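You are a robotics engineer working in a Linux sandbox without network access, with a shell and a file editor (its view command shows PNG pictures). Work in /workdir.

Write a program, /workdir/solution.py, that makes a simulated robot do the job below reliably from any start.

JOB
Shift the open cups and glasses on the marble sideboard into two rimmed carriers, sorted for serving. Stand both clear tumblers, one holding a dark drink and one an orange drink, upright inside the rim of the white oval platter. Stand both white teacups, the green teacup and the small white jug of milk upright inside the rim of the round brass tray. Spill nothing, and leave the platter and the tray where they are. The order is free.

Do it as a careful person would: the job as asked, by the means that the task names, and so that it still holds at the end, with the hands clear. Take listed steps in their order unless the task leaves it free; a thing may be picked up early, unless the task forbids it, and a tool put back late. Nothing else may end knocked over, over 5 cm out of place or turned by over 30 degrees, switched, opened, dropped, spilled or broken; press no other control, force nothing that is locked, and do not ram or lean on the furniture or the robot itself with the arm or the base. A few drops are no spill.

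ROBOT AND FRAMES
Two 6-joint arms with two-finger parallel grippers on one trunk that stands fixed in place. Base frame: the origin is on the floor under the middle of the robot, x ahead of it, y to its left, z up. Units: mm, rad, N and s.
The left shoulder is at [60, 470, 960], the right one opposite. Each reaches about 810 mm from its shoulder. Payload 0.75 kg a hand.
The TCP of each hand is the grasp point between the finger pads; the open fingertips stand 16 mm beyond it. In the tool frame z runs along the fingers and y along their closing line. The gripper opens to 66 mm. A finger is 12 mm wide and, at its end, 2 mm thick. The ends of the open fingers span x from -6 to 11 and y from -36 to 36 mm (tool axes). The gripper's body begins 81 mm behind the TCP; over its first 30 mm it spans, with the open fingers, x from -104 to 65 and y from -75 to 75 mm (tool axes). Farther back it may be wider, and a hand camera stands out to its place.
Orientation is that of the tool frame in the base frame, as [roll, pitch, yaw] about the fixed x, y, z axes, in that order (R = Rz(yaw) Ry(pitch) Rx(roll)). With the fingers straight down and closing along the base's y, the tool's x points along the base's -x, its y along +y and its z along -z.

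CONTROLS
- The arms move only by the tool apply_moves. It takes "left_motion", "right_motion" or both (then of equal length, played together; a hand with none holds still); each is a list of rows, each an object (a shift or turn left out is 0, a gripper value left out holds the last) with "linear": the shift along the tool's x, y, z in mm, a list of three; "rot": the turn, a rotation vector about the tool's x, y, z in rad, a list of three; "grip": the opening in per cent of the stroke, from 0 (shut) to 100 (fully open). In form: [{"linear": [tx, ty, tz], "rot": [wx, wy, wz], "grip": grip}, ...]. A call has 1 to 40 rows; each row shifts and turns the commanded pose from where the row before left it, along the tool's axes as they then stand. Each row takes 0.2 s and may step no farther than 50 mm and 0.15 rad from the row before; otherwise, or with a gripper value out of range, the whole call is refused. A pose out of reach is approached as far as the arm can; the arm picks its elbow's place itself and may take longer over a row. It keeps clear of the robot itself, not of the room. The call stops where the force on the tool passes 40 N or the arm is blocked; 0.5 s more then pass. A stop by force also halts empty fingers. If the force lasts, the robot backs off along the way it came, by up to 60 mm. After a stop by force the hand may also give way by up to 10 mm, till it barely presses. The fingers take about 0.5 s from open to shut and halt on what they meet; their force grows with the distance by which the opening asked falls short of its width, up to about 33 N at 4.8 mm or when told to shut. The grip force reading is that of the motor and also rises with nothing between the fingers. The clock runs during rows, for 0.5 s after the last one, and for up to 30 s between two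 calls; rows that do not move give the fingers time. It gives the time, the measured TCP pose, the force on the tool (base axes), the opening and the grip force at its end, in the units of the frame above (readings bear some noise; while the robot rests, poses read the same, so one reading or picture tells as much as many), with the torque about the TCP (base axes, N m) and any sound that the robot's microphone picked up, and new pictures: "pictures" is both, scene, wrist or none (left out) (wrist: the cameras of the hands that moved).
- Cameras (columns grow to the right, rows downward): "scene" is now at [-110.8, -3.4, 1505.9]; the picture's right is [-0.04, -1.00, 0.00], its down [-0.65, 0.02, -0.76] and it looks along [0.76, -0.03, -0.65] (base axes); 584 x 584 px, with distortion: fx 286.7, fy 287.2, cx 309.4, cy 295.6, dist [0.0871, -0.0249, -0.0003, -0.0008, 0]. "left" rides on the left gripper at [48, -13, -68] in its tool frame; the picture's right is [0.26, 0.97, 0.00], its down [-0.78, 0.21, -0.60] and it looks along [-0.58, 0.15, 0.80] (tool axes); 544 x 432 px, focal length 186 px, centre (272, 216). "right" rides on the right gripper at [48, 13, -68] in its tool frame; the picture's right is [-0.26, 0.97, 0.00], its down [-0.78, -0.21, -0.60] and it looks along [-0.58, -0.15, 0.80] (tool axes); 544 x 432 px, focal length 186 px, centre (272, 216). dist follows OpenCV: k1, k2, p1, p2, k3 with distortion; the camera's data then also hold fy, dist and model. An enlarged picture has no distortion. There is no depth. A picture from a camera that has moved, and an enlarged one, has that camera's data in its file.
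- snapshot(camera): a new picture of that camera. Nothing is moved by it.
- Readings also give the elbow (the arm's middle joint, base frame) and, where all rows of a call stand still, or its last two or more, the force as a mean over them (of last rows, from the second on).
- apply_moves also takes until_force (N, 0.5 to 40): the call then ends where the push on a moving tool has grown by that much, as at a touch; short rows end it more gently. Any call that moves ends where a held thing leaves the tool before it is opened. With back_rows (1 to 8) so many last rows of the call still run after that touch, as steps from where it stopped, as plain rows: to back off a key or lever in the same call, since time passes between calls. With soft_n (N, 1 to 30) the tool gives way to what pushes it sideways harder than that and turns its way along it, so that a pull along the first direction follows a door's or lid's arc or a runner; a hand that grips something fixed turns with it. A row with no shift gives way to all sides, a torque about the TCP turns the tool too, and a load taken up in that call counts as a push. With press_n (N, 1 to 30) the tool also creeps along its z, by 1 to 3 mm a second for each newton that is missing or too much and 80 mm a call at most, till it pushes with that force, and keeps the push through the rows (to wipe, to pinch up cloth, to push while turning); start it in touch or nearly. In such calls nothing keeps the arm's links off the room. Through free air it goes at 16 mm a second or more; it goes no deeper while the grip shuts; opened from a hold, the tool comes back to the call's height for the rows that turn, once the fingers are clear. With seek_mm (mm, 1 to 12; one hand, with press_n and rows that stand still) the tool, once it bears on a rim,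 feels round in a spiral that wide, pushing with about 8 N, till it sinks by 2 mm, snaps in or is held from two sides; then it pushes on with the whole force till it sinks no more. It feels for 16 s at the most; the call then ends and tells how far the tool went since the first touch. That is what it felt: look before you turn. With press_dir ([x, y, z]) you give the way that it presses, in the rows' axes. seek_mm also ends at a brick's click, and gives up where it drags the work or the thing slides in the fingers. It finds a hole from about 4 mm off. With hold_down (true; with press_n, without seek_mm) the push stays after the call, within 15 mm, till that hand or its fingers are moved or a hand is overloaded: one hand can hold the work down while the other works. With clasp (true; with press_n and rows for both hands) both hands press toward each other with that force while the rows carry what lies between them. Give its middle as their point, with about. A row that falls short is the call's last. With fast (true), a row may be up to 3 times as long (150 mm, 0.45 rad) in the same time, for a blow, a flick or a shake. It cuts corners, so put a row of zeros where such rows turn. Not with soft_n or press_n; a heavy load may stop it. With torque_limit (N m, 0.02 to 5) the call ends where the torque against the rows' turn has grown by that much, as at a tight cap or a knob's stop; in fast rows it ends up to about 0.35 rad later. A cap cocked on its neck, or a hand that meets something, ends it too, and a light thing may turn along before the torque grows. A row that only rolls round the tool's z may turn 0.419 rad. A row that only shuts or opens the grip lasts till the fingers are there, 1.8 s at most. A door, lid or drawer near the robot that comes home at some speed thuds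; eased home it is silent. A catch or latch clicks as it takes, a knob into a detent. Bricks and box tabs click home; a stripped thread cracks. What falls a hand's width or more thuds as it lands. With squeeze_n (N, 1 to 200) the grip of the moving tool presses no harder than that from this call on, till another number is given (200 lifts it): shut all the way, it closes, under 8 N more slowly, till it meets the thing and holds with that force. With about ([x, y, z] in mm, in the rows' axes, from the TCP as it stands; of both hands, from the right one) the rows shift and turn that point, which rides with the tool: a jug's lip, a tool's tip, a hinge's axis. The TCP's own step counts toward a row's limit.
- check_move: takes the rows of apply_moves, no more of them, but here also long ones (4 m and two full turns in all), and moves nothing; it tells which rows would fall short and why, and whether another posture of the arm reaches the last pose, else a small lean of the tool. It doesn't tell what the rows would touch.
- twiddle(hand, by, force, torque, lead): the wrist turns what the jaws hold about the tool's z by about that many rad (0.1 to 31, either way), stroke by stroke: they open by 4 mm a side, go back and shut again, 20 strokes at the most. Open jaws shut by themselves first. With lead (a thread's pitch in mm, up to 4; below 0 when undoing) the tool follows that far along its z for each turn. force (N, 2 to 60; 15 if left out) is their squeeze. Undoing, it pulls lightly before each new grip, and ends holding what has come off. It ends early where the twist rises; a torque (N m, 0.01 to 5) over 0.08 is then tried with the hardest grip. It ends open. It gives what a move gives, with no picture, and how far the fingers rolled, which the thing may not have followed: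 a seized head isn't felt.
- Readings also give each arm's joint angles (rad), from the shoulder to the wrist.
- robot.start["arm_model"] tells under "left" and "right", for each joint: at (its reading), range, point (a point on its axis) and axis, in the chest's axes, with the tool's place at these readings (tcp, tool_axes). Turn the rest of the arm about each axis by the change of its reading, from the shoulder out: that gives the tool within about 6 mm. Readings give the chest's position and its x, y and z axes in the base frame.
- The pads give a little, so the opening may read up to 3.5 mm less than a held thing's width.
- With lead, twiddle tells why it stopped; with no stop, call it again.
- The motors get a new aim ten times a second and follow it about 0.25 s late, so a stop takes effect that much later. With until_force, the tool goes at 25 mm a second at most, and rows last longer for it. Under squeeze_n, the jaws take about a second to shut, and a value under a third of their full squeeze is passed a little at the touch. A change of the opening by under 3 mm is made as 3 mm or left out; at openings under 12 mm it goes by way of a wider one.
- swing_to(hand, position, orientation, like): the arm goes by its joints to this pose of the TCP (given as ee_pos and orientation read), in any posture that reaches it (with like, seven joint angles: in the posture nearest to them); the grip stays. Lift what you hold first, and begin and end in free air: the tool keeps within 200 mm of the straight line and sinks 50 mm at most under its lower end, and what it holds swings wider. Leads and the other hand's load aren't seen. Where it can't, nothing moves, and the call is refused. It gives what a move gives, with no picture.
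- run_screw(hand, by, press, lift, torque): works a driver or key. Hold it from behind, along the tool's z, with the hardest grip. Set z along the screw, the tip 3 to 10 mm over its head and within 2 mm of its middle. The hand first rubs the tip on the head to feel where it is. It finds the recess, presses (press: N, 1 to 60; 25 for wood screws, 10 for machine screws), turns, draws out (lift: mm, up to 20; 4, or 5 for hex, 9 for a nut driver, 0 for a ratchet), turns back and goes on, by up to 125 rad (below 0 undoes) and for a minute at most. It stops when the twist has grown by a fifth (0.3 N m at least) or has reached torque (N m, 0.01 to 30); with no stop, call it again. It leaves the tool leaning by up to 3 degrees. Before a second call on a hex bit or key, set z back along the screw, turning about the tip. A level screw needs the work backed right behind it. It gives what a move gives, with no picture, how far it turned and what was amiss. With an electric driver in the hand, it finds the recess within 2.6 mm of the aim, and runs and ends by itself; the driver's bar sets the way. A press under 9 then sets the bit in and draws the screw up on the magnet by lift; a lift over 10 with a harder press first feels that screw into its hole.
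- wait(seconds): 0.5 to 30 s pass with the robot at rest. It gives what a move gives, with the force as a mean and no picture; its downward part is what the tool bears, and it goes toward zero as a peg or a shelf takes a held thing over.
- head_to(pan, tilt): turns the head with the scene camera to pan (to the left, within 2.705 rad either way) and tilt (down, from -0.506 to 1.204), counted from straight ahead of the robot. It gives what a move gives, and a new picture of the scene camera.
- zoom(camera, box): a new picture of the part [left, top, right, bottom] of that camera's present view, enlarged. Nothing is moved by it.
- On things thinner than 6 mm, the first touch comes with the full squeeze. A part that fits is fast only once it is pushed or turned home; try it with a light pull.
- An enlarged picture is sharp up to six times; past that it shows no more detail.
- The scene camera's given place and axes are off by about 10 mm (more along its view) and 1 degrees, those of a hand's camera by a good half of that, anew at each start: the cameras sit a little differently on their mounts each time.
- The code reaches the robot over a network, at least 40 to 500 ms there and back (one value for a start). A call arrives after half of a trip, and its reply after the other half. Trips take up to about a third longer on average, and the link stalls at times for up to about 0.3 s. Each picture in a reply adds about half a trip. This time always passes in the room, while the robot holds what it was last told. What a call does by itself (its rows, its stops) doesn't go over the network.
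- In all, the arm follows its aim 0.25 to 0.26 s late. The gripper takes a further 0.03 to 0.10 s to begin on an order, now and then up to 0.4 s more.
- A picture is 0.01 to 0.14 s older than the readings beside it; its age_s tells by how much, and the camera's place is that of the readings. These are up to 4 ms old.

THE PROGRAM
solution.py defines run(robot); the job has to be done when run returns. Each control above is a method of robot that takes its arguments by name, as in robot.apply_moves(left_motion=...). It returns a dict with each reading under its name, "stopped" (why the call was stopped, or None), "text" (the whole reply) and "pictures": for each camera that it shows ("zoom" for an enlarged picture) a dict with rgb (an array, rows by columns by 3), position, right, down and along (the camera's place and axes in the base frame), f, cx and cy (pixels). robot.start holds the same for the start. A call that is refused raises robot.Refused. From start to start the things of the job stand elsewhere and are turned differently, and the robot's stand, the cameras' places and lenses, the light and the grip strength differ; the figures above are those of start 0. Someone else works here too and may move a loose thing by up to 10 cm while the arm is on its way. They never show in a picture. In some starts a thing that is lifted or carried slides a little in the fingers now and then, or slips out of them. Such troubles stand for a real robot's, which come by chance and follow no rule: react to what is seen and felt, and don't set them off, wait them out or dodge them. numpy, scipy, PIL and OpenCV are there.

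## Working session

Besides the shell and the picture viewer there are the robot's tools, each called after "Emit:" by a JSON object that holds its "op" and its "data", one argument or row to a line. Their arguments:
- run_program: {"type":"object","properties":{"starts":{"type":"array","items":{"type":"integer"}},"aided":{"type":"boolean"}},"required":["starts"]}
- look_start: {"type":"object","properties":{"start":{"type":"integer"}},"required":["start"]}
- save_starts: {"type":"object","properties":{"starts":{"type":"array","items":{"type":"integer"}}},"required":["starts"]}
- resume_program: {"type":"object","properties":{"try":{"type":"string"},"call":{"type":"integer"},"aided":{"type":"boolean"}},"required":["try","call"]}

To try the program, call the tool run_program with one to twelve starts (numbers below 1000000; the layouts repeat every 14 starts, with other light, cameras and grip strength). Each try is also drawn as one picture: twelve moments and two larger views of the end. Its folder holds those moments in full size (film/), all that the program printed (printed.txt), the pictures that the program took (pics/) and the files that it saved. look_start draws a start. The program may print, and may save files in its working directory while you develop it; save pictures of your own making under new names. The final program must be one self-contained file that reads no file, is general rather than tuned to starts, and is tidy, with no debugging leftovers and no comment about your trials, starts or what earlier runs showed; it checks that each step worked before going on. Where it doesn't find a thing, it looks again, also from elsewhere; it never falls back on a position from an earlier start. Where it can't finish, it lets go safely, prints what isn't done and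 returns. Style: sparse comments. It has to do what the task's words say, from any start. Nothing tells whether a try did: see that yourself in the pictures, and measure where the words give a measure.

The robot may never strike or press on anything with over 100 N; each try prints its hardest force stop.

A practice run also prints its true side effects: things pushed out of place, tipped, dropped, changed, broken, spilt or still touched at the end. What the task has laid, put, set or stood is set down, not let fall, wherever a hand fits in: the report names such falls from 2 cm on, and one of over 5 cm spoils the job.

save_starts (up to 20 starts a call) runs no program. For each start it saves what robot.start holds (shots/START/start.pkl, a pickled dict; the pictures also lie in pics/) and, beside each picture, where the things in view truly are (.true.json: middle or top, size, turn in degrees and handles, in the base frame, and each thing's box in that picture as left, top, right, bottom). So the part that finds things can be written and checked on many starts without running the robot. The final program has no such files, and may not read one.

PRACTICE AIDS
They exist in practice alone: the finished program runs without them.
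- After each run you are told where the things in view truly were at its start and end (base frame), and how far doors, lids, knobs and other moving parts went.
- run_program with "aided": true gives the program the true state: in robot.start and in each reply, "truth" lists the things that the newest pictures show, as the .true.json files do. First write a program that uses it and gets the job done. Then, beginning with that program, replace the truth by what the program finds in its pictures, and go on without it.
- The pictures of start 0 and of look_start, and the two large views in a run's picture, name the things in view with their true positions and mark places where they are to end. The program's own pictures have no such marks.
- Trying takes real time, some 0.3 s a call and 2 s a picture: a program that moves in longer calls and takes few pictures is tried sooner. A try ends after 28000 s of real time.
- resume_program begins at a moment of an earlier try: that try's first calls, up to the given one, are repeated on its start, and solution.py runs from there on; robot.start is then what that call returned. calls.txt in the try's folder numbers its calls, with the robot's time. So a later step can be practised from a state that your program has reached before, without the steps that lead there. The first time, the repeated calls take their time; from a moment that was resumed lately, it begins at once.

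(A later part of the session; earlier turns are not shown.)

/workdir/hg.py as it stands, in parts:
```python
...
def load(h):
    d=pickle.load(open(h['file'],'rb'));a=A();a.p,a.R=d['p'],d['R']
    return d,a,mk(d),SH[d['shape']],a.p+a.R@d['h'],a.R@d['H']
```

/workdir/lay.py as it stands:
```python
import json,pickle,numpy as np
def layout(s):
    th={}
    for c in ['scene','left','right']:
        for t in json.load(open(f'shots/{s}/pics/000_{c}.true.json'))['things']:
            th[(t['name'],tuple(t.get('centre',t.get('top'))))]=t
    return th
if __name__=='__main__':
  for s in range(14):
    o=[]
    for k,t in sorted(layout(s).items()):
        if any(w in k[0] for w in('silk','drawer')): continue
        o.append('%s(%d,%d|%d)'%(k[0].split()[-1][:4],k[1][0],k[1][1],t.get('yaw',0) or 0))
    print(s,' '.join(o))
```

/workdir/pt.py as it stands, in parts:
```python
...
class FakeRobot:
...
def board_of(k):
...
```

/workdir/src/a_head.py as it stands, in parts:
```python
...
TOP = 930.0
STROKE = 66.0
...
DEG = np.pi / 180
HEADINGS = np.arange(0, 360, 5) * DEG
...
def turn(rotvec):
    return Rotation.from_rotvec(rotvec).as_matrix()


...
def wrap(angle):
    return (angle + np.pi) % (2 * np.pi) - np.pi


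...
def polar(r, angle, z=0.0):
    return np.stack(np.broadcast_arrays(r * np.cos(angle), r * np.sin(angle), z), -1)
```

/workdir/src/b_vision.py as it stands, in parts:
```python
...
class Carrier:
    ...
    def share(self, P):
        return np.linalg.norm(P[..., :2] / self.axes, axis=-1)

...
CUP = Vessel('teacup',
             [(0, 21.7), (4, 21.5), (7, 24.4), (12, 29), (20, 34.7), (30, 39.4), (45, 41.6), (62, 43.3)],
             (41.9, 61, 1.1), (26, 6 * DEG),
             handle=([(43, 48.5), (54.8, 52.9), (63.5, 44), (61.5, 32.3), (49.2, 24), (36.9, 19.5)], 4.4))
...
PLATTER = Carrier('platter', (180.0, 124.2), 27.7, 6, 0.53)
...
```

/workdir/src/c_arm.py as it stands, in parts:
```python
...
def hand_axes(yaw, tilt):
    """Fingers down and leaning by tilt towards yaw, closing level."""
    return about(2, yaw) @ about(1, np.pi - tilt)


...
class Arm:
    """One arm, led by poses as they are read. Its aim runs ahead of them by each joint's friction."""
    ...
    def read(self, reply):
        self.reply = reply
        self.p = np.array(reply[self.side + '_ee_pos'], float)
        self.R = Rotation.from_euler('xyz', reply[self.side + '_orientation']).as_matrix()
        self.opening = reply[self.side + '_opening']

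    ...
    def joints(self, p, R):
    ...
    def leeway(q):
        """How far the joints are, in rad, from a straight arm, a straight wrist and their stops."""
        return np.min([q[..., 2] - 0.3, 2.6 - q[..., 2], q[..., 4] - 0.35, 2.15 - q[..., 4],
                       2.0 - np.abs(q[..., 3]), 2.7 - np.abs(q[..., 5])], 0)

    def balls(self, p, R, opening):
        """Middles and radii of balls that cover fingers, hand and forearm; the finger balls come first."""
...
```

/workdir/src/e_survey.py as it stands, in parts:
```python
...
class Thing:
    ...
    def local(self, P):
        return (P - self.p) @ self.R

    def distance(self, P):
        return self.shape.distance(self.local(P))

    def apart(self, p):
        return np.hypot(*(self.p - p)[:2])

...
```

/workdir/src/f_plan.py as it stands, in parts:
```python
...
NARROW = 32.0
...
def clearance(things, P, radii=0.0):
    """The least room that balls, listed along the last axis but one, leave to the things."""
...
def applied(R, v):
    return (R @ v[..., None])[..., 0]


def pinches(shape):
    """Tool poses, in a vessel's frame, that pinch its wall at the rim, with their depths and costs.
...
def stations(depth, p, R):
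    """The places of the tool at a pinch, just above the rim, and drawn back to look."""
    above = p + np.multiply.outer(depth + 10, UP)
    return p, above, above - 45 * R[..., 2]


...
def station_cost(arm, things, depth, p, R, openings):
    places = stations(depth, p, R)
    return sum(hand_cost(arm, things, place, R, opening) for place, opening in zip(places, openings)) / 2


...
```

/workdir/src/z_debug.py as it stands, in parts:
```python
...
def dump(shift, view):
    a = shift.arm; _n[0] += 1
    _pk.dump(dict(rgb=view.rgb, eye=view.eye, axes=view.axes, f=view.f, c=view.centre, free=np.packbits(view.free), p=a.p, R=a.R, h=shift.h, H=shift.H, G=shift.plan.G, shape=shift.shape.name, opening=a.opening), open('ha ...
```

```bash
cd /workdir && cat tr.sh lg.sh; grep -E "SURVEY|PLAN|TROUBLE|hover" runs/014_start47/log.txt | cut -c1-420; ls runs/014_start47 runs/014_start47/film; python3 -c "
import json
d=json.load(open('shots/5/pics/000_scene.true.json'))
for t in d['things']: print(t)
"
```

```text
#!/bin/bash
# tr.sh run [before] [pattern]
sed 's/np.float64//g; s/array//g; s/  */ /g; s/\[ /[/g; s/ \]/]/g' runs/$1/log.txt | grep -E "^(${3:-PLAN|shut|hang|TROUBLE|hover})" | sed -E "s/\('TRUE', //; s/ cost [0-9.]+//; s/ phi [-0-9.]+//" | grep -B${2:-4} -A${4:-0} TROUBLE | cut -c1-170
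#!/bin/bash
# lg.sh run pattern before after
sed 's/np.float64//g; s/array//g; s/  */ /g; s/\[ /[/g' runs/$1/log.txt | sed -E 's/ q \[.*way \[[^]]*\]//' | grep -B$3 -A$4 -E "$2" | cut -c1-${5:-200}
SURVEY [('brass tray', [527.0, 98.0, 930.0], 0, 1.0), ('platter', [543.0, -202.0, 930.0], 0, 1.0), ('wide urn', [654.0, 428.0, 930.0], 0, 1.0), ('tall urn', [774.0, -422.0, 930.0], 0, 1.0), ('teacup', [388.0, 354.0, 930.0], 105, 0.89), ('tumbler', [419.0, -386.0, 930.0], 0, 0.78), ('teacup', [531.0, 341.0, 930.0], 90, 0.76), ('teacup', [548.0, -605.0, 930.0], -45, 0.74), ('tumbler', [529.0, -410.0, 930.0], 0, 0.72), 
PLAN right tumbler [ 419.  -385.6  930. ] -> [ 593.5 -201.8  951. ] cost 15.27 tilt 33.12 phi -89.53 top 39.00
hover 0.76 off [ -1.4 -13.5   2.1] vs expected [ -1.4 -13.5   2.1] lean [-3.8 -4.3  0. ]
TROUBLE the tumbler has slid in the fingers
SURVEY [('brass tray', [526.0, 98.0, 930.0], 0, 1.0), ('platter', [542.0, -202.0, 930.0], 0, 1.0), ('wide urn', [654.0, 428.0, 930.0], 0, 1.0), ('tall urn', [774.0, -422.0, 930.0], 0, 1.0), ('teacup', [388.0, 354.0, 930.0], 105, 0.88), ('tumbler', [438.0, -398.0, 930.0], 0, 0.84), ('teacup', [530.0, 340.0, 930.0], 90, 0.75), ('teacup', [547.0, -604.0, 930.0], -45, 0.7), ('tumbler', [529.0, -410.0, 930.0], 0, 0.7), ('
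PLAN right tumbler [ 438.1 -398.3  930. ] -> [ 593.4 -202.1  951. ] cost 15.58 tilt 33.12 phi -89.53 top 39.00
hover 0.74 off [ -1.6 -14.9   0.1] vs expected [-5.3 -7.9 -2.2] lean [-4.3 -3.6  0. ]
SURVEY [('brass tray', [526.0, 98.0, 930.0], 0, 1.0), ('platter', [543.0, -202.0, 930.0], 0, 1.0), ('wide urn', [654.0, 428.0, 930.0], 0, 1.0), ('tall urn', [774.0, -422.0, 930.0], 0, 1.0), ('teacup', [388.0, 354.0, 930.0], 105, 0.88), ('tumbler', [597.0, -212.0, 936.0], 0, 0.79), ('teacup', [531.0, 341.0, 930.0], 90, 0.79), ('tumbler', [530.0, -411.0, 930.0], 0, 0.78), ('teacup', [547.0, -604.0, 930.0], -45, 0.73), 
PLAN left teacup [387.8 354.1 930. ] -> [620.7  97.7 948. ] cost 17.43 tilt 40.37 phi -68.91 top 39.00
hover 0.73 off [-5.6 -8.5 -0.9] vs expected [-5.6 -8.5 -0.9] lean [ 0.4  1.9 -0.5]
SURVEY [('brass tray', [525.0, 98.0, 930.0], 0, 1.0), ('platter', [542.0, -202.0, 930.0], 0, 1.0), ('wide urn', [654.0, 428.0, 930.0], 0, 1.0), ('tall urn', [774.0, -422.0, 930.0], 0, 1.0), ('tumbler', [596.0, -206.0, 936.0], 0, 0.8), ('teacup', [531.0, 341.0, 930.0], 90, 0.8), ('tumbler', [530.0, -411.0, 930.0], 0, 0.79), ('teacup', [547.0, -604.0, 930.0], -45, 0.75), ('teacup', [615.0, 91.0, 933.0], 145, 0.65), ('m
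PLAN left teacup [531.1 341.  930. ] -> [535.1 192.1 948. ] cost 19.39 tilt 47.29 phi 80.95 top 39.00
hover 0.28 off [10.6  4.  -6.4] vs expected [23.7 15.1 -5.7] lean [-5.  -0.8  0. ]
TROUBLE the teacup is not seen where it was
SURVEY [('brass tray', [526.0, 98.0, 930.0], 0, 1.0), ('platter', [542.0, -202.0, 930.0], 0, 1.0), ('wide urn', [654.0, 428.0, 930.0], 0, 1.0), ('tall urn', [774.0, -422.0, 930.0], 0, 1.0), ('tumbler', [530.0, -411.0, 930.0], 0, 0.79), ('tumbler', [596.0, -206.0, 936.0], 0, 0.78), ('teacup', [547.0, -604.0, 930.0], -45, 0.74), ('teacup', [552.0, 418.0, 930.0], 90, 0.72), ('teacup', [614.0, 90.0, 933.0], 145, 0.66), (
PLAN right teacup [ 547.1 -604.2  930. ] -> [515.6   3.1 948. ] cost 19.62 tilt 40.37 phi -91.09 top 39.00
hover 0.84 off [-8.3 -7.7  7.5] vs expected [-4.9 -2.2  5.4] lean [-4.2 -0.3 -1.1]
SURVEY [('brass tray', [525.0, 98.0, 930.0], 0, 1.0), ('platter', [542.0, -202.0, 930.0], 0, 1.0), ('wide urn', [654.0, 428.0, 930.0], 0, 1.0), ('tall urn', [774.0, -422.0, 930.0], 0, 1.0), ('teacup', [515.0, 8.0, 933.0], 15, 0.83), ('tumbler', [530.0, -411.0, 930.0], 0, 0.81), ('tumbler', [596.0, -206.0, 936.0], 0, 0.79), ('teacup', [552.0, 418.0, 930.0], 90, 0.72), ('milk jug', [383.0, 561.0, 930.0], 65, 0.63), ('t
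PLAN right tumbler [ 529.9 -410.7  930. ] -> [ 491.4 -201.5  951. ] cost 40.08 tilt 26.16 phi -86.77 top 39.00
hover 0.82 off [ -5.7 -16.2   1.2] vs expected [  4.8 -16.7  -4.9] lean [-5. -2.  0.]
SURVEY [('brass tray', [526.0, 98.0, 930.0], 0, 1.0), ('platter', [544.0, -202.0, 930.0], 0, 1.0), ('wide urn', [654.0, 428.0, 930.0], 0, 1.0), ('tall urn', [774.0, -422.0, 930.0], 0, 1.0), ('teacup', [515.0, 8.0, 933.0], 15, 0.84), ('tumbler', [505.0, -205.0, 936.0], 0, 0.83), ('tumbler', [602.0, -207.0, 936.0], 0, 0.75), ('teacup', [552.0, 419.0, 930.0], 90, 0.71), ('teacup', [614.0, 91.0, 933.0], 145, 0.66), ('mil
PLAN left milk jug [381.5 559.8 930. ] -> [535.6 192.2 948. ] cost 74.06 tilt 26.07 phi -109.44 top 39.00
hover 0.69 off [-0.4 -2.2  1.1] vs expected [12.7  8.9  1.8] lean [0.8 0.6 1.4]
SURVEY [('brass tray', [525.0, 97.0, 930.0], 0, 1.0), ('platter', [544.0, -202.0, 930.0], 0, 1.0), ('wide urn', [654.0, 428.0, 930.0], 0, 1.0), ('tall urn', [774.0, -422.0, 930.0], 0, 1.0), ('tumbler', [503.0, -205.0, 936.0], 0, 0.87), ('teacup', [515.0, 8.0, 933.0], 15, 0.84), ('milk jug', [539.0, 194.0, 933.0], 65, 0.8), ('tumbler', [602.0, -207.0, 936.0], 0, 0.76), ('teacup', [551.0, 418.0, 930.0], 90, 0.7), ('tea
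runs/014_start47:
calls.txt
film
film.png
hang001.pkl
hang002.pkl
hang003.pkl
hang004.pkl
hang005.pkl
hang006.pkl
hang007.pkl
hang008.pkl
hang009.pkl
hang010.pkl
hang011.pkl
hang012.pkl
hang013.pkl
hang014.pkl
hang015.pkl
hang016.pkl
hang017.pkl
hang018.pkl
hang019.pkl
hang020.pkl
hang021.pkl
hang022.pkl
hang023.pkl
hang024.pkl
log.txt
pics
printed.txt
solution.py

runs/014_start47/film:
00_0s.png
01_65s.png
02_102s.png
03_180s.png
04_282s.png
05_328s.png
06_375s.png
07_411s.png
08_461s.png
09_503s.png
10_530s.png
11_540s.png
{'name': 'tumbler', 'centre': [519.0, -414.0, 976.0], 'size': [80.0, 78.0, 92.0], 'yaw': 161.0, 'tilt': 0, 'foot_top_z': [930.0, 1022.0], 'box': [438, 222, 481, 260]}
{'name': 'platter', 'top': [535.0, -210.0, 936.0], 'size': [191.0, 132.0], 'yaw': 0.0}
{'name': 'tumbler', 'centre': [410.0, -390.0, 976.0], 'size': [80.0, 78.0, 92.0], 'yaw': -90.0, 'tilt': 0, 'foot_top_z': [930.0, 1022.0], 'box': [438, 246, 485, 287]}
{'name': 'teacup', 'centre': [547.0, -619.0, 961.0], 'size': [112.0, 86.0, 62.0], 'yaw': -51.0, 'tilt': 0, 'foot_top_z': [930.0, 992.0], 'handles': [[580.0, -660.0, 970.0]], 'box': [504, 228, 545, 258]}
{'name': 'brass tray', 'top': [520.0, 90.0, 933.0], 'size': [228.0, 228.0], 'yaw': -90.0}
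{'name': 'teacup', 'centre': [385.0, 357.0, 961.0], 'size': [112.0, 86.0, 62.0], 'yaw': 104.0, 'tilt': 0, 'foot_top_z': [930.0, 992.0], 'handles': [[372.0, 407.0, 970.0]], 'box': [182, 241, 222, 271]}
{'name': 'teacup', 'centre': [530.0, 342.0, 961.0], 'size': [112.0, 86.0, 62.0], 'yaw': 90.0, 'tilt': 0, 'foot_top_z': [930.0, 992.0], 'handles': [[530.0, 394.0, 970.0]], 'box': [205, 213, 239, 241]}
{'name': 'milk jug', 'centre': [389.0, 567.0, 980.0], 'size': [115.0, 75.0, 100.0], 'yaw': 65.0, 'tilt': 0, 'foot_top_z': [930.0, 1030.0], 'handles': [[411.0, 616.0, 994.0]]}
{'name': 'drawer key', 'centre': [365.0, 40.0, 842.0], 'handles': [[334.0, 50.0, 842.0]], 'moves': 'turns', 'axis': [-1.0, 0.0, 0.0], 'pivot': [365.0, 50.0, 842.0], 'now': -0.0, 'shut_open': [0.0, 90.0], 'box': [303, 296, 305, 308]}
{'name': 'candle drawer ring', 'centre': [352.0, -695.0, 832.0], 'moves': 'turns', 'axis': [0.0, 1.0, 0.0], 'pivot': [352.0, -695.0, 857.0], 'now': 0.0, 'shut_open': [0.0, 120.0], 'box': [534, 315, 559, 326]}
{'name': 'brass tray', 'centre': [520.0, 90.0, 943.0], 'size': [330.0, 330.0, 25.0], 'yaw': -90.0, 'tilt': 0, 'foot_top_z': [930.0, 955.0], 'box': [247, 209, 347, 277]}
{'name': 'silk daisy', 'centre': [547.0, 357.0, 1181.0], 'size': [70.0, 124.0, 135.0], 'yaw': -90.0, 'tilt': 1, 'foot_top_z': [1112.0, 1250.0], 'box': [166, 123, 206, 165]}
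{'name': 'silk marigold', 'centre': [588.0, 319.0, 1181.0], 'size': [110.0, 79.0, 135.0], 'yaw': -90.0, 'tilt': 1, 'foot_top_z': [1112.0, 1250.0], 'box': [197, 114, 235, 153]}
{'name': 'silk marigold', 'centre': [570.0, 344.0, 1212.0], 'size': [94.0, 113.0, 197.0], 'yaw': -90.0, 'tilt': 1, 'foot_top_z': [1112.0, 1312.0], 'box': [165, 81, 215, 136]}
{'name': 'silk marigold', 'centre': [609.0, 308.0, 1205.0], 'size': [130.0, 72.0, 183.0], 'yaw': -90.0, 'tilt': 1, 'foot_top_z': [1112.0, 1298.0], 'box': [198, 87, 240, 141]}
{'name': 'silk marigold', 'centre': [546.0, 409.0, 1181.0], 'size': [56.0, 124.0, 134.0], 'yaw': -90.0, 'tilt': 1, 'foot_top_z': [1113.0, 1249.0], 'box': [140, 122, 176, 162]}
```

View /workdir/runs/014_start47/film.png

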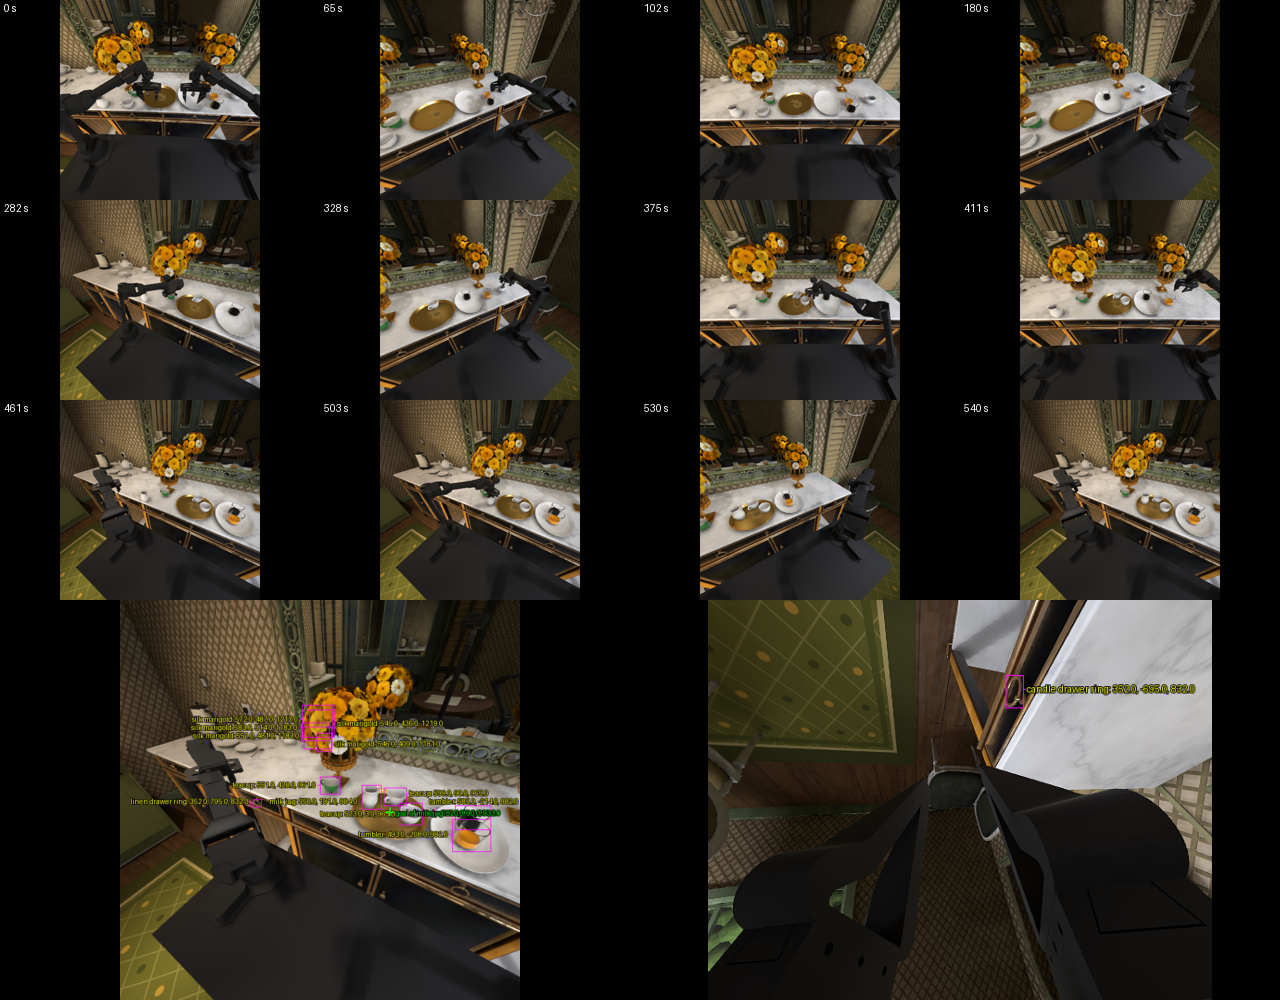

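```bash
cd /workdir && cp -r src src_v2 && grep -h PLAN runs/014_*/log.txt | sed -E 's/.*PLAN (left|right) ([a-z ]+) \[.*tilt ([0-9]+).*/\1 \2 \3/' | sort | uniq -c; grep -E "PLAN|TROUBLE|shut" runs/014_start36/log.txt | cut -c1-150
cat > /tmp/census.py <<'E'
import sys
exec(open('pt.py').read())
def moved_cases(k):
    b0=board_of(k)
    for i,v0 in enumerate(b0.vessels):
        for a in np.arange(0,360,20)*DEG:
            b=board_of(k);v=b.vessels[i];v.p=v.p+polar(81,a)
            if v.p[0]<b.carriers[PLATTER].p[0]-160 or v.p[1]<b.carriers[PLATTER].p[1]-500: continue
            skin=v.p+v.shape.skin@v.R.T
            oth=[t for t in b.things if t is not v]
            gap=min(t.distance(skin).min() for t in oth)
            gap=min(gap,min(v.apart(u.p) for u in b.urns)-54-v.shape.radius+3, min((c.shape.share(c.local(v.p+polar(v.shape.foot+6,HEADINGS))).min()-1)*100 for c in b.carriers.values()))
            if gap<1: continue
            yield i,a,b,v,min(t.distance(skin).min() for t in b.vessels if t is not v)
E
cat > /tmp/t.py <<'E'
exec(open('/tmp/census.py').read())
n=bad=adj=0
for k in range(14):
    arms=[Arm(FakeRobot(k),s) for s in('left','right')]
    for i,a,b,v,gap in moved_cases(k):
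        n+=1
        arm=min(arms,key=lambda arm:v.apart(arm.shoulder))
        g,G,depth,cost=pinches(v.shape)
        c=cost+station_cost(arm,b.urns+list(b.carriers.values()),depth,v.p+g@v.R.T,v.R@G,(NARROW,NARROW,STROKE))
        t=np.degrees(np.arccos(-G[:,2,2]))
        adj+=gap<9
        if not np.isfinite(c[t<50]).any():
            bad+=1;print(k,v.shape.name,v.p[:2],'d urn %.0f'%min(v.apart(u.p) for u in b.urns),'with 54: %.1f'%c.min())
print(n,bad,adj)
E
python3 - < /tmp/t.py
```

```text
      7 left milk jug 26
      2 left milk jug 33
      1 left milk jug 40
      1 left teacup 26
      4 left teacup 33
      4 left teacup 40
      8 left teacup 47
      1 right teacup 26
      3 right teacup 40
      2 right teacup 47
      5 right teacup 54
      9 right tumbler 26
      7 right tumbler 33
      2 right tumbler 40
PLAN left teacup [418.4 433.3 930. ] -> [615.  145.9 948. ] cost 15.40 tilt 40.37 phi 128.91 top 39.00
TROUBLE the handle of the teacup points elsewhere
PLAN left teacup [418.4 433.2 930. ] -> [614.2 145.7 948. ] cost 15.74 tilt 40.37 phi 71.09 top 39.00
shut 4.00 19.70
PLAN right tumbler [ 395.2 -341.4  930. ] -> [ 598.3 -110.3  951. ] cost 17.68 tilt 40.09 phi -91.79 top 39.00
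shut 6.60 19.90
PLAN left teacup [539.9 436.1 930. ] -> [567.8 275.4 948. ] cost 19.92 tilt 47.29 phi 90.95 top 39.00
shut 6.30 19.60
PLAN right teacup [ 467.8 -508.9  930. ] -> [486.1 104.  948. ] cost 23.37 tilt 54.23 phi 160.86 top 39.00
shut 7.30 19.90
TROUBLE the teacup has slid in the fingers
PLAN right teacup [ 416.6 -328.1  930. ] -> [485.8 104.  948. ] cost 22.19 tilt 54.23 phi 160.86 top 39.00
shut 7.30 20.00
TROUBLE the teacup has slid in the fingers
PLAN right teacup [506.9 -86.2 936. ] -> [486.  103.9 948. ] cost 21.67 tilt 54.23 phi 170.86 top 39.00
shut 7.60 19.70
PLAN right tumbler [ 527.2 -349.2  930. ] -> [ 496.2 -110.   951. ] cost 40.48 tilt 26.16 phi -96.77 top 39.00
shut 5.90 19.60
PLAN left milk jug [517.9 709.6 930. ] -> [443.  227.5 948. ] cost 75.10 tilt 26.07 phi 99.44 top 39.00
shut 5.60 19.20
TROUBLE the milk jug has slid in the fingers
PLAN left milk jug [518.5 713.3 930. ] -> [444.6 231.7 948. ] cost 77.67 tilt 40.04 phi -122.42 top 39.00
shut 5.00 19.90
0 tumbler [ 669. -481.] d urn 109 with 54: inf
0 tumbler [ 664.1 -453.3] d urn 104 with 54: inf
0 tumbler [ 650.  -428.9] d urn 115 with 54: inf
0 teacup [544.1 408.8] d urn 106 with 54: inf
0 teacup [606.1 301.3] d urn 122 with 54: 7.0
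1 teacup [494.1 458.8] d urn 106 with 54: inf
1 teacup [556.1 351.3] d urn 122 with 54: 6.8
1 milk jug [457.2 535.8] d urn 159 with 54: inf
1 milk jug [471.2 560.2] d urn 160 with 54: inf
2 teacup [544.1 508.8] d urn 106 with 54: inf
2 teacup [606.1 401.3] d urn 122 with 54: 6.8
3 tumbler [ 666.1 -423.3] d urn 108 with 54: inf
3 tumbler [ 652.  -398.9] d urn 115 with 54: inf
3 teacup [544.1 458.8] d urn 106 with 54: inf
3 teacup [606.1 351.3] d urn 122 with 54: 6.9
3 milk jug [527.6 571.5] d urn 162 with 54: inf
3 milk jug [549.2 589.5] d urn 160 with 54: inf
3 milk jug [563.2 613.9] d urn 172 with 54: inf
4 teacup [544.1 508.8] d urn 106 with 54: inf
4 teacup [606.1 401.3] d urn 122 with 54: 6.8
4 milk jug [564.8 653.8] d urn 163 with 54: inf
4 milk jug [497.9 574. ] d urn 163 with 54: inf
4 milk jug [524.3 583.6] d urn 143 with 54: inf
4 milk jug [545.9 601.7] d urn 136 with 54: inf
4 milk jug [559.9 626.1] d urn 143 with 54: inf
5 teacup [544.1 408.8] d urn 106 with 54: inf
5 teacup [606.1 301.3] d urn 122 with 54: 7.0
6 teacup [544.1 408.8] d urn 106 with 54: inf
6 teacup [606.1 301.3] d urn 122 with 54: 7.0
6 milk jug [534. 511.] d urn 151 with 54: inf
6 milk jug [493.5 440.9] d urn 159 with 54: inf
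6 milk jug [515.  458.9] d urn 142 with 54: inf
6 milk jug [529.1 483.3] d urn 139 with 54: inf
7 tumbler [ 574.  -264.9] d urn 112 with 54: inf
7 tumbler [ 574.  -369.1] d urn 99 with 54: inf
7 teacup [444.1 508.8] d urn 106 with 54: inf
7 teacup [506.1 401.3] d urn 122 with 54: 6.8
7 milk jug [432.4 624.7] d urn 161 with 54: inf
7 milk jug [391.9 554.5] d urn 163 with 54: inf
7 milk jug [413.4 572.6] d urn 148 with 54: inf
7 milk jug [427.5 597. ] d urn 147 with 54: inf
8 teacup [544.1 508.8] d urn 106 with 54: inf
8 teacup [606.1 401.3] d urn 122 with 54: 6.8
8 milk jug [523.1 625.8] d urn 168 with 54: inf
8 milk jug [549.5 635.5] d urn 157 with 54: inf
8 milk jug [571.1 653.5] d urn 159 with 54: inf
9 tumbler [ 615. -350.] d urn 104 with 54: inf
9 tumbler [ 610.1 -377.7] d urn 105 with 54: inf
9 teacup [494.1 458.8] d urn 106 with 54: inf
9 teacup [556.1 351.3] d urn 122 with 54: 6.8
10 tumbler [ 695. -449.] d urn 98 with 54: inf
10 tumbler [ 654.5 -378.9] d urn 111 with 54: inf
10 teacup [544.1 458.8] d urn 106 with 54: inf
10 teacup [606.1 351.3] d urn 122 with 54: 6.9
10 milk jug [565.2 602.4] d urn 161 with 54: inf
10 milk jug [498.2 522.6] d urn 162 with 54: inf
10 milk jug [524.7 532.2] d urn 142 with 54: inf
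10 milk jug [546.2 550.3] d urn 134 with 54: inf
10 milk jug [560.3 574.7] d urn 142 with 54: inf
11 teacup [544.1 458.8] d urn 106 with 54: inf
11 teacup [606.1 351.3] d urn 122 with 54: 6.9
11 milk jug [534.  574.2] d urn 159 with 54: inf
11 milk jug [493.5 504.1] d urn 161 with 54: inf
11 milk jug [515.  522.2] d urn 147 with 54: inf
11 milk jug [529.1 546.5] d urn 146 with 54: inf
12 teacup [444.1 408.8] d urn 106 with 54: inf
12 teacup [506.1 301.3] d urn 122 with 54: 6.8
13 teacup [494.1 458.8] d urn 106 with 54: inf
13 teacup [556.1 351.3] d urn 122 with 54: 6.8
809 69 40
```

```bash
cd /workdir && cat > /tmp/t.py <<'E'
exec(open('/tmp/census.py').read())
s=FakeRobot(0).start
print(s['arm_model']['left']['range'])
def pinches2(shape,tilts,dmin=18):
    phi, side, tilt = (a.ravel()*DEG for a in np.meshgrid(np.arange(0,360,10),[-90,90],tilts))
    G = turn(polar(shape.pinch_lean, phi + np.pi / 2)) @ hand_axes(phi + side, tilt)
    depth = np.clip(0.38 * shape.lip_r / np.tan(abs(tilt)), dmin, shape.pinch_depth)
    half = depth / 2
    pad = np.stack(np.broadcast_arrays(2, 0, 16 - half / np.cos(tilt)), -1)
    g = polar(shape.wall(shape.height - half) - 1.3, phi, shape.height - half) - applied(G, pad)
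    cost=0*phi
    if shape.handle is not None: cost += np.exp((55 * DEG - np.abs(wrap(phi))) / (8 * DEG))
    if shape.spout[0]: cost += np.exp((np.abs(wrap(phi)) - 130 * DEG) / (8 * DEG))
    return [v[cost<7] for v in (g,G,depth,tilt)]
hard=[]
T=[-54,-47,-40,-33,33,40,47,54,61]
print(T)
for k in range(14):
    arms=[Arm(FakeRobot(k),s) for s in('left','right')]
    for i,a,b,v,gap in moved_cases(k):
        arm=min(arms,key=lambda arm:v.apart(arm.shoulder))
        g,G,depth,cost=pinches(v.shape)
        c=cost+station_cost(arm,b.urns+list(b.carriers.values()),depth,v.p+g@v.R.T,v.R@G,(NARROW,NARROW,STROKE))
        t=np.degrees(np.arccos(-G[:,2,2]))
        if np.isfinite(c[t<50]).any(): continue
        hard.append((k,i,a))
        if v.shape is CUP and k>1: continue
        g,G,depth,tilt=pinches2(v.shape,T,14)
        p,R=v.p+g@v.R.T,v.R@G
        st=stations(depth,p,R)[:2]
        room=np.min([clearance(b.urns,*arm.balls(q,R,NARROW))+14 for q in st],0)
        room=np.minimum(room,arm.balls(p,R,NARROW)[0][...,2].__sub__(arm.balls(p,R,NARROW)[1]).min(-1)-TOP)
        ok=arm.leeway(arm.joints(p,R))>0
        print(k,v.shape.name[:3],'%.0f'%min(v.apart(u.p) for u in b.urns),[int(np.where(ok&(abs(tilt/DEG-t)<1),room,-99).max()) for t in T])
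pickle.dump(hard,open('/tmp/hard.pkl','wb'))
E
python3 - < /tmp/t.py
```

```text
[[-3.05433, 3.05433], [-1.81514, 1.22173], [0.0, 0.0], [0.03491, 3.10669], [-3.05433, 3.05433], [-1.8326, 2.19911], [-3.05433, 3.05433]]
[-54, -47, -40, -33, 33, 40, 47, 54, 61]
0 tum 109 [36, 36, 32, 27, -5, -2, 7, 19, 33]
0 tum 104 [32, 31, 27, 21, -10, -7, 2, 14, 28]
0 tum 115 [42, 41, 38, 31, 0, 3, 12, 24, 38]
0 tea 106 [27, 29, 23, 15, -13, -9, -2, 8, 20]
0 tea 122 [27, 42, 37, 31, -2, 0, 8, 19, 22]
1 tea 106 [27, 29, 23, 15, -13, -9, -2, 8, 20]
1 tea 122 [27, 42, 37, 31, -2, 0, 8, 19, 22]
1 mil 159 [41, 33, 28, 21, -11, -5, 5, 19, 33]
1 mil 160 [42, 34, 29, 22, -12, -4, 6, 19, 34]
3 tum 108 [35, 35, 31, 26, -5, -2, 6, 18, 32]
3 tum 115 [42, 41, 38, 31, 0, 2, 12, 24, 37]
3 mil 162 [43, 36, 30, 23, -6, -2, 8, 21, 35]
3 mil 160 [42, 34, 28, 22, -8, -4, 6, 19, 34]
3 mil 172 [50, 43, 36, 29, 3, 7, 16, 30, 45]
4 mil 163 [43, 36, 30, 24, -5, -2, 9, 22, 37]
4 mil 163 [43, 36, 30, 23, -5, -1, 9, 21, 37]
4 mil 143 [29, 23, 17, 13, -24, -20, -9, 3, 18]
4 mil 136 [25, 18, 13, 6, -32, -28, -17, -3, 11]
4 mil 143 [30, 23, 17, 10, -24, -20, -9, 3, 18]
6 mil 151 [35, 28, 22, 18, -17, -14, -3, 10, 24]
6 mil 159 [41, 33, 27, 22, -9, -6, 4, 18, 32]
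6 mil 142 [29, 22, 17, 13, -25, -22, -10, 2, 16]
6 mil 139 [27, 20, 14, 11, -28, -25, -14, 0, 13]
7 tum 112 [39, 38, 35, 29, -2, 0, 9, 22, 35]
7 tum 99 [27, 26, 23, 17, -13, -10, -1, 10, 24]
7 mil 161 [42, 35, 29, 22, -7, -4, 6, 20, 34]
7 mil 163 [43, 36, 30, 24, -5, -1, 9, 22, 34]
7 mil 148 [34, 26, 21, 17, -20, -16, -5, 8, 21]
7 mil 147 [33, 25, 20, 17, -20, -17, -6, 8, 22]
8 mil 168 [48, 40, 33, 26, 0, 3, 13, 27, 41]
8 mil 157 [39, 32, 26, 20, -11, -8, 3, 16, 30]
8 mil 159 [41, 33, 28, 22, -8, -5, 5, 19, 33]
9 tum 104 [32, 31, 28, 22, -9, -6, 3, 15, 28]
9 tum 105 [33, 32, 29, 23, -9, -5, 3, 16, 29]
10 tum 98 [26, 25, 20, 10, -14, -11, -2, 10, 23]
10 tum 111 [38, 37, 34, 29, -4, -1, 8, 20, 33]
10 mil 161 [42, 33, 26, 18, -6, -5, 6, 21, 35]
10 mil 162 [43, 36, 30, 23, -6, -2, 8, 21, 36]
10 mil 142 [30, 22, 17, 13, -25, -21, -10, 2, 17]
10 mil 134 [25, 17, 12, 9, -33, -29, -18, -4, 10]
10 mil 142 [29, 22, 16, 10, -25, -23, -11, 2, 16]
11 mil 159 [41, 33, 26, 18, -12, -5, 5, 19, 33]
11 mil 161 [43, 35, 29, 22, -11, -3, 7, 21, 35]
11 mil 147 [32, 25, 19, 13, -28, -18, -7, 7, 21]
11 mil 146 [32, 25, 17, 10, -27, -18, -8, 6, 21]
```

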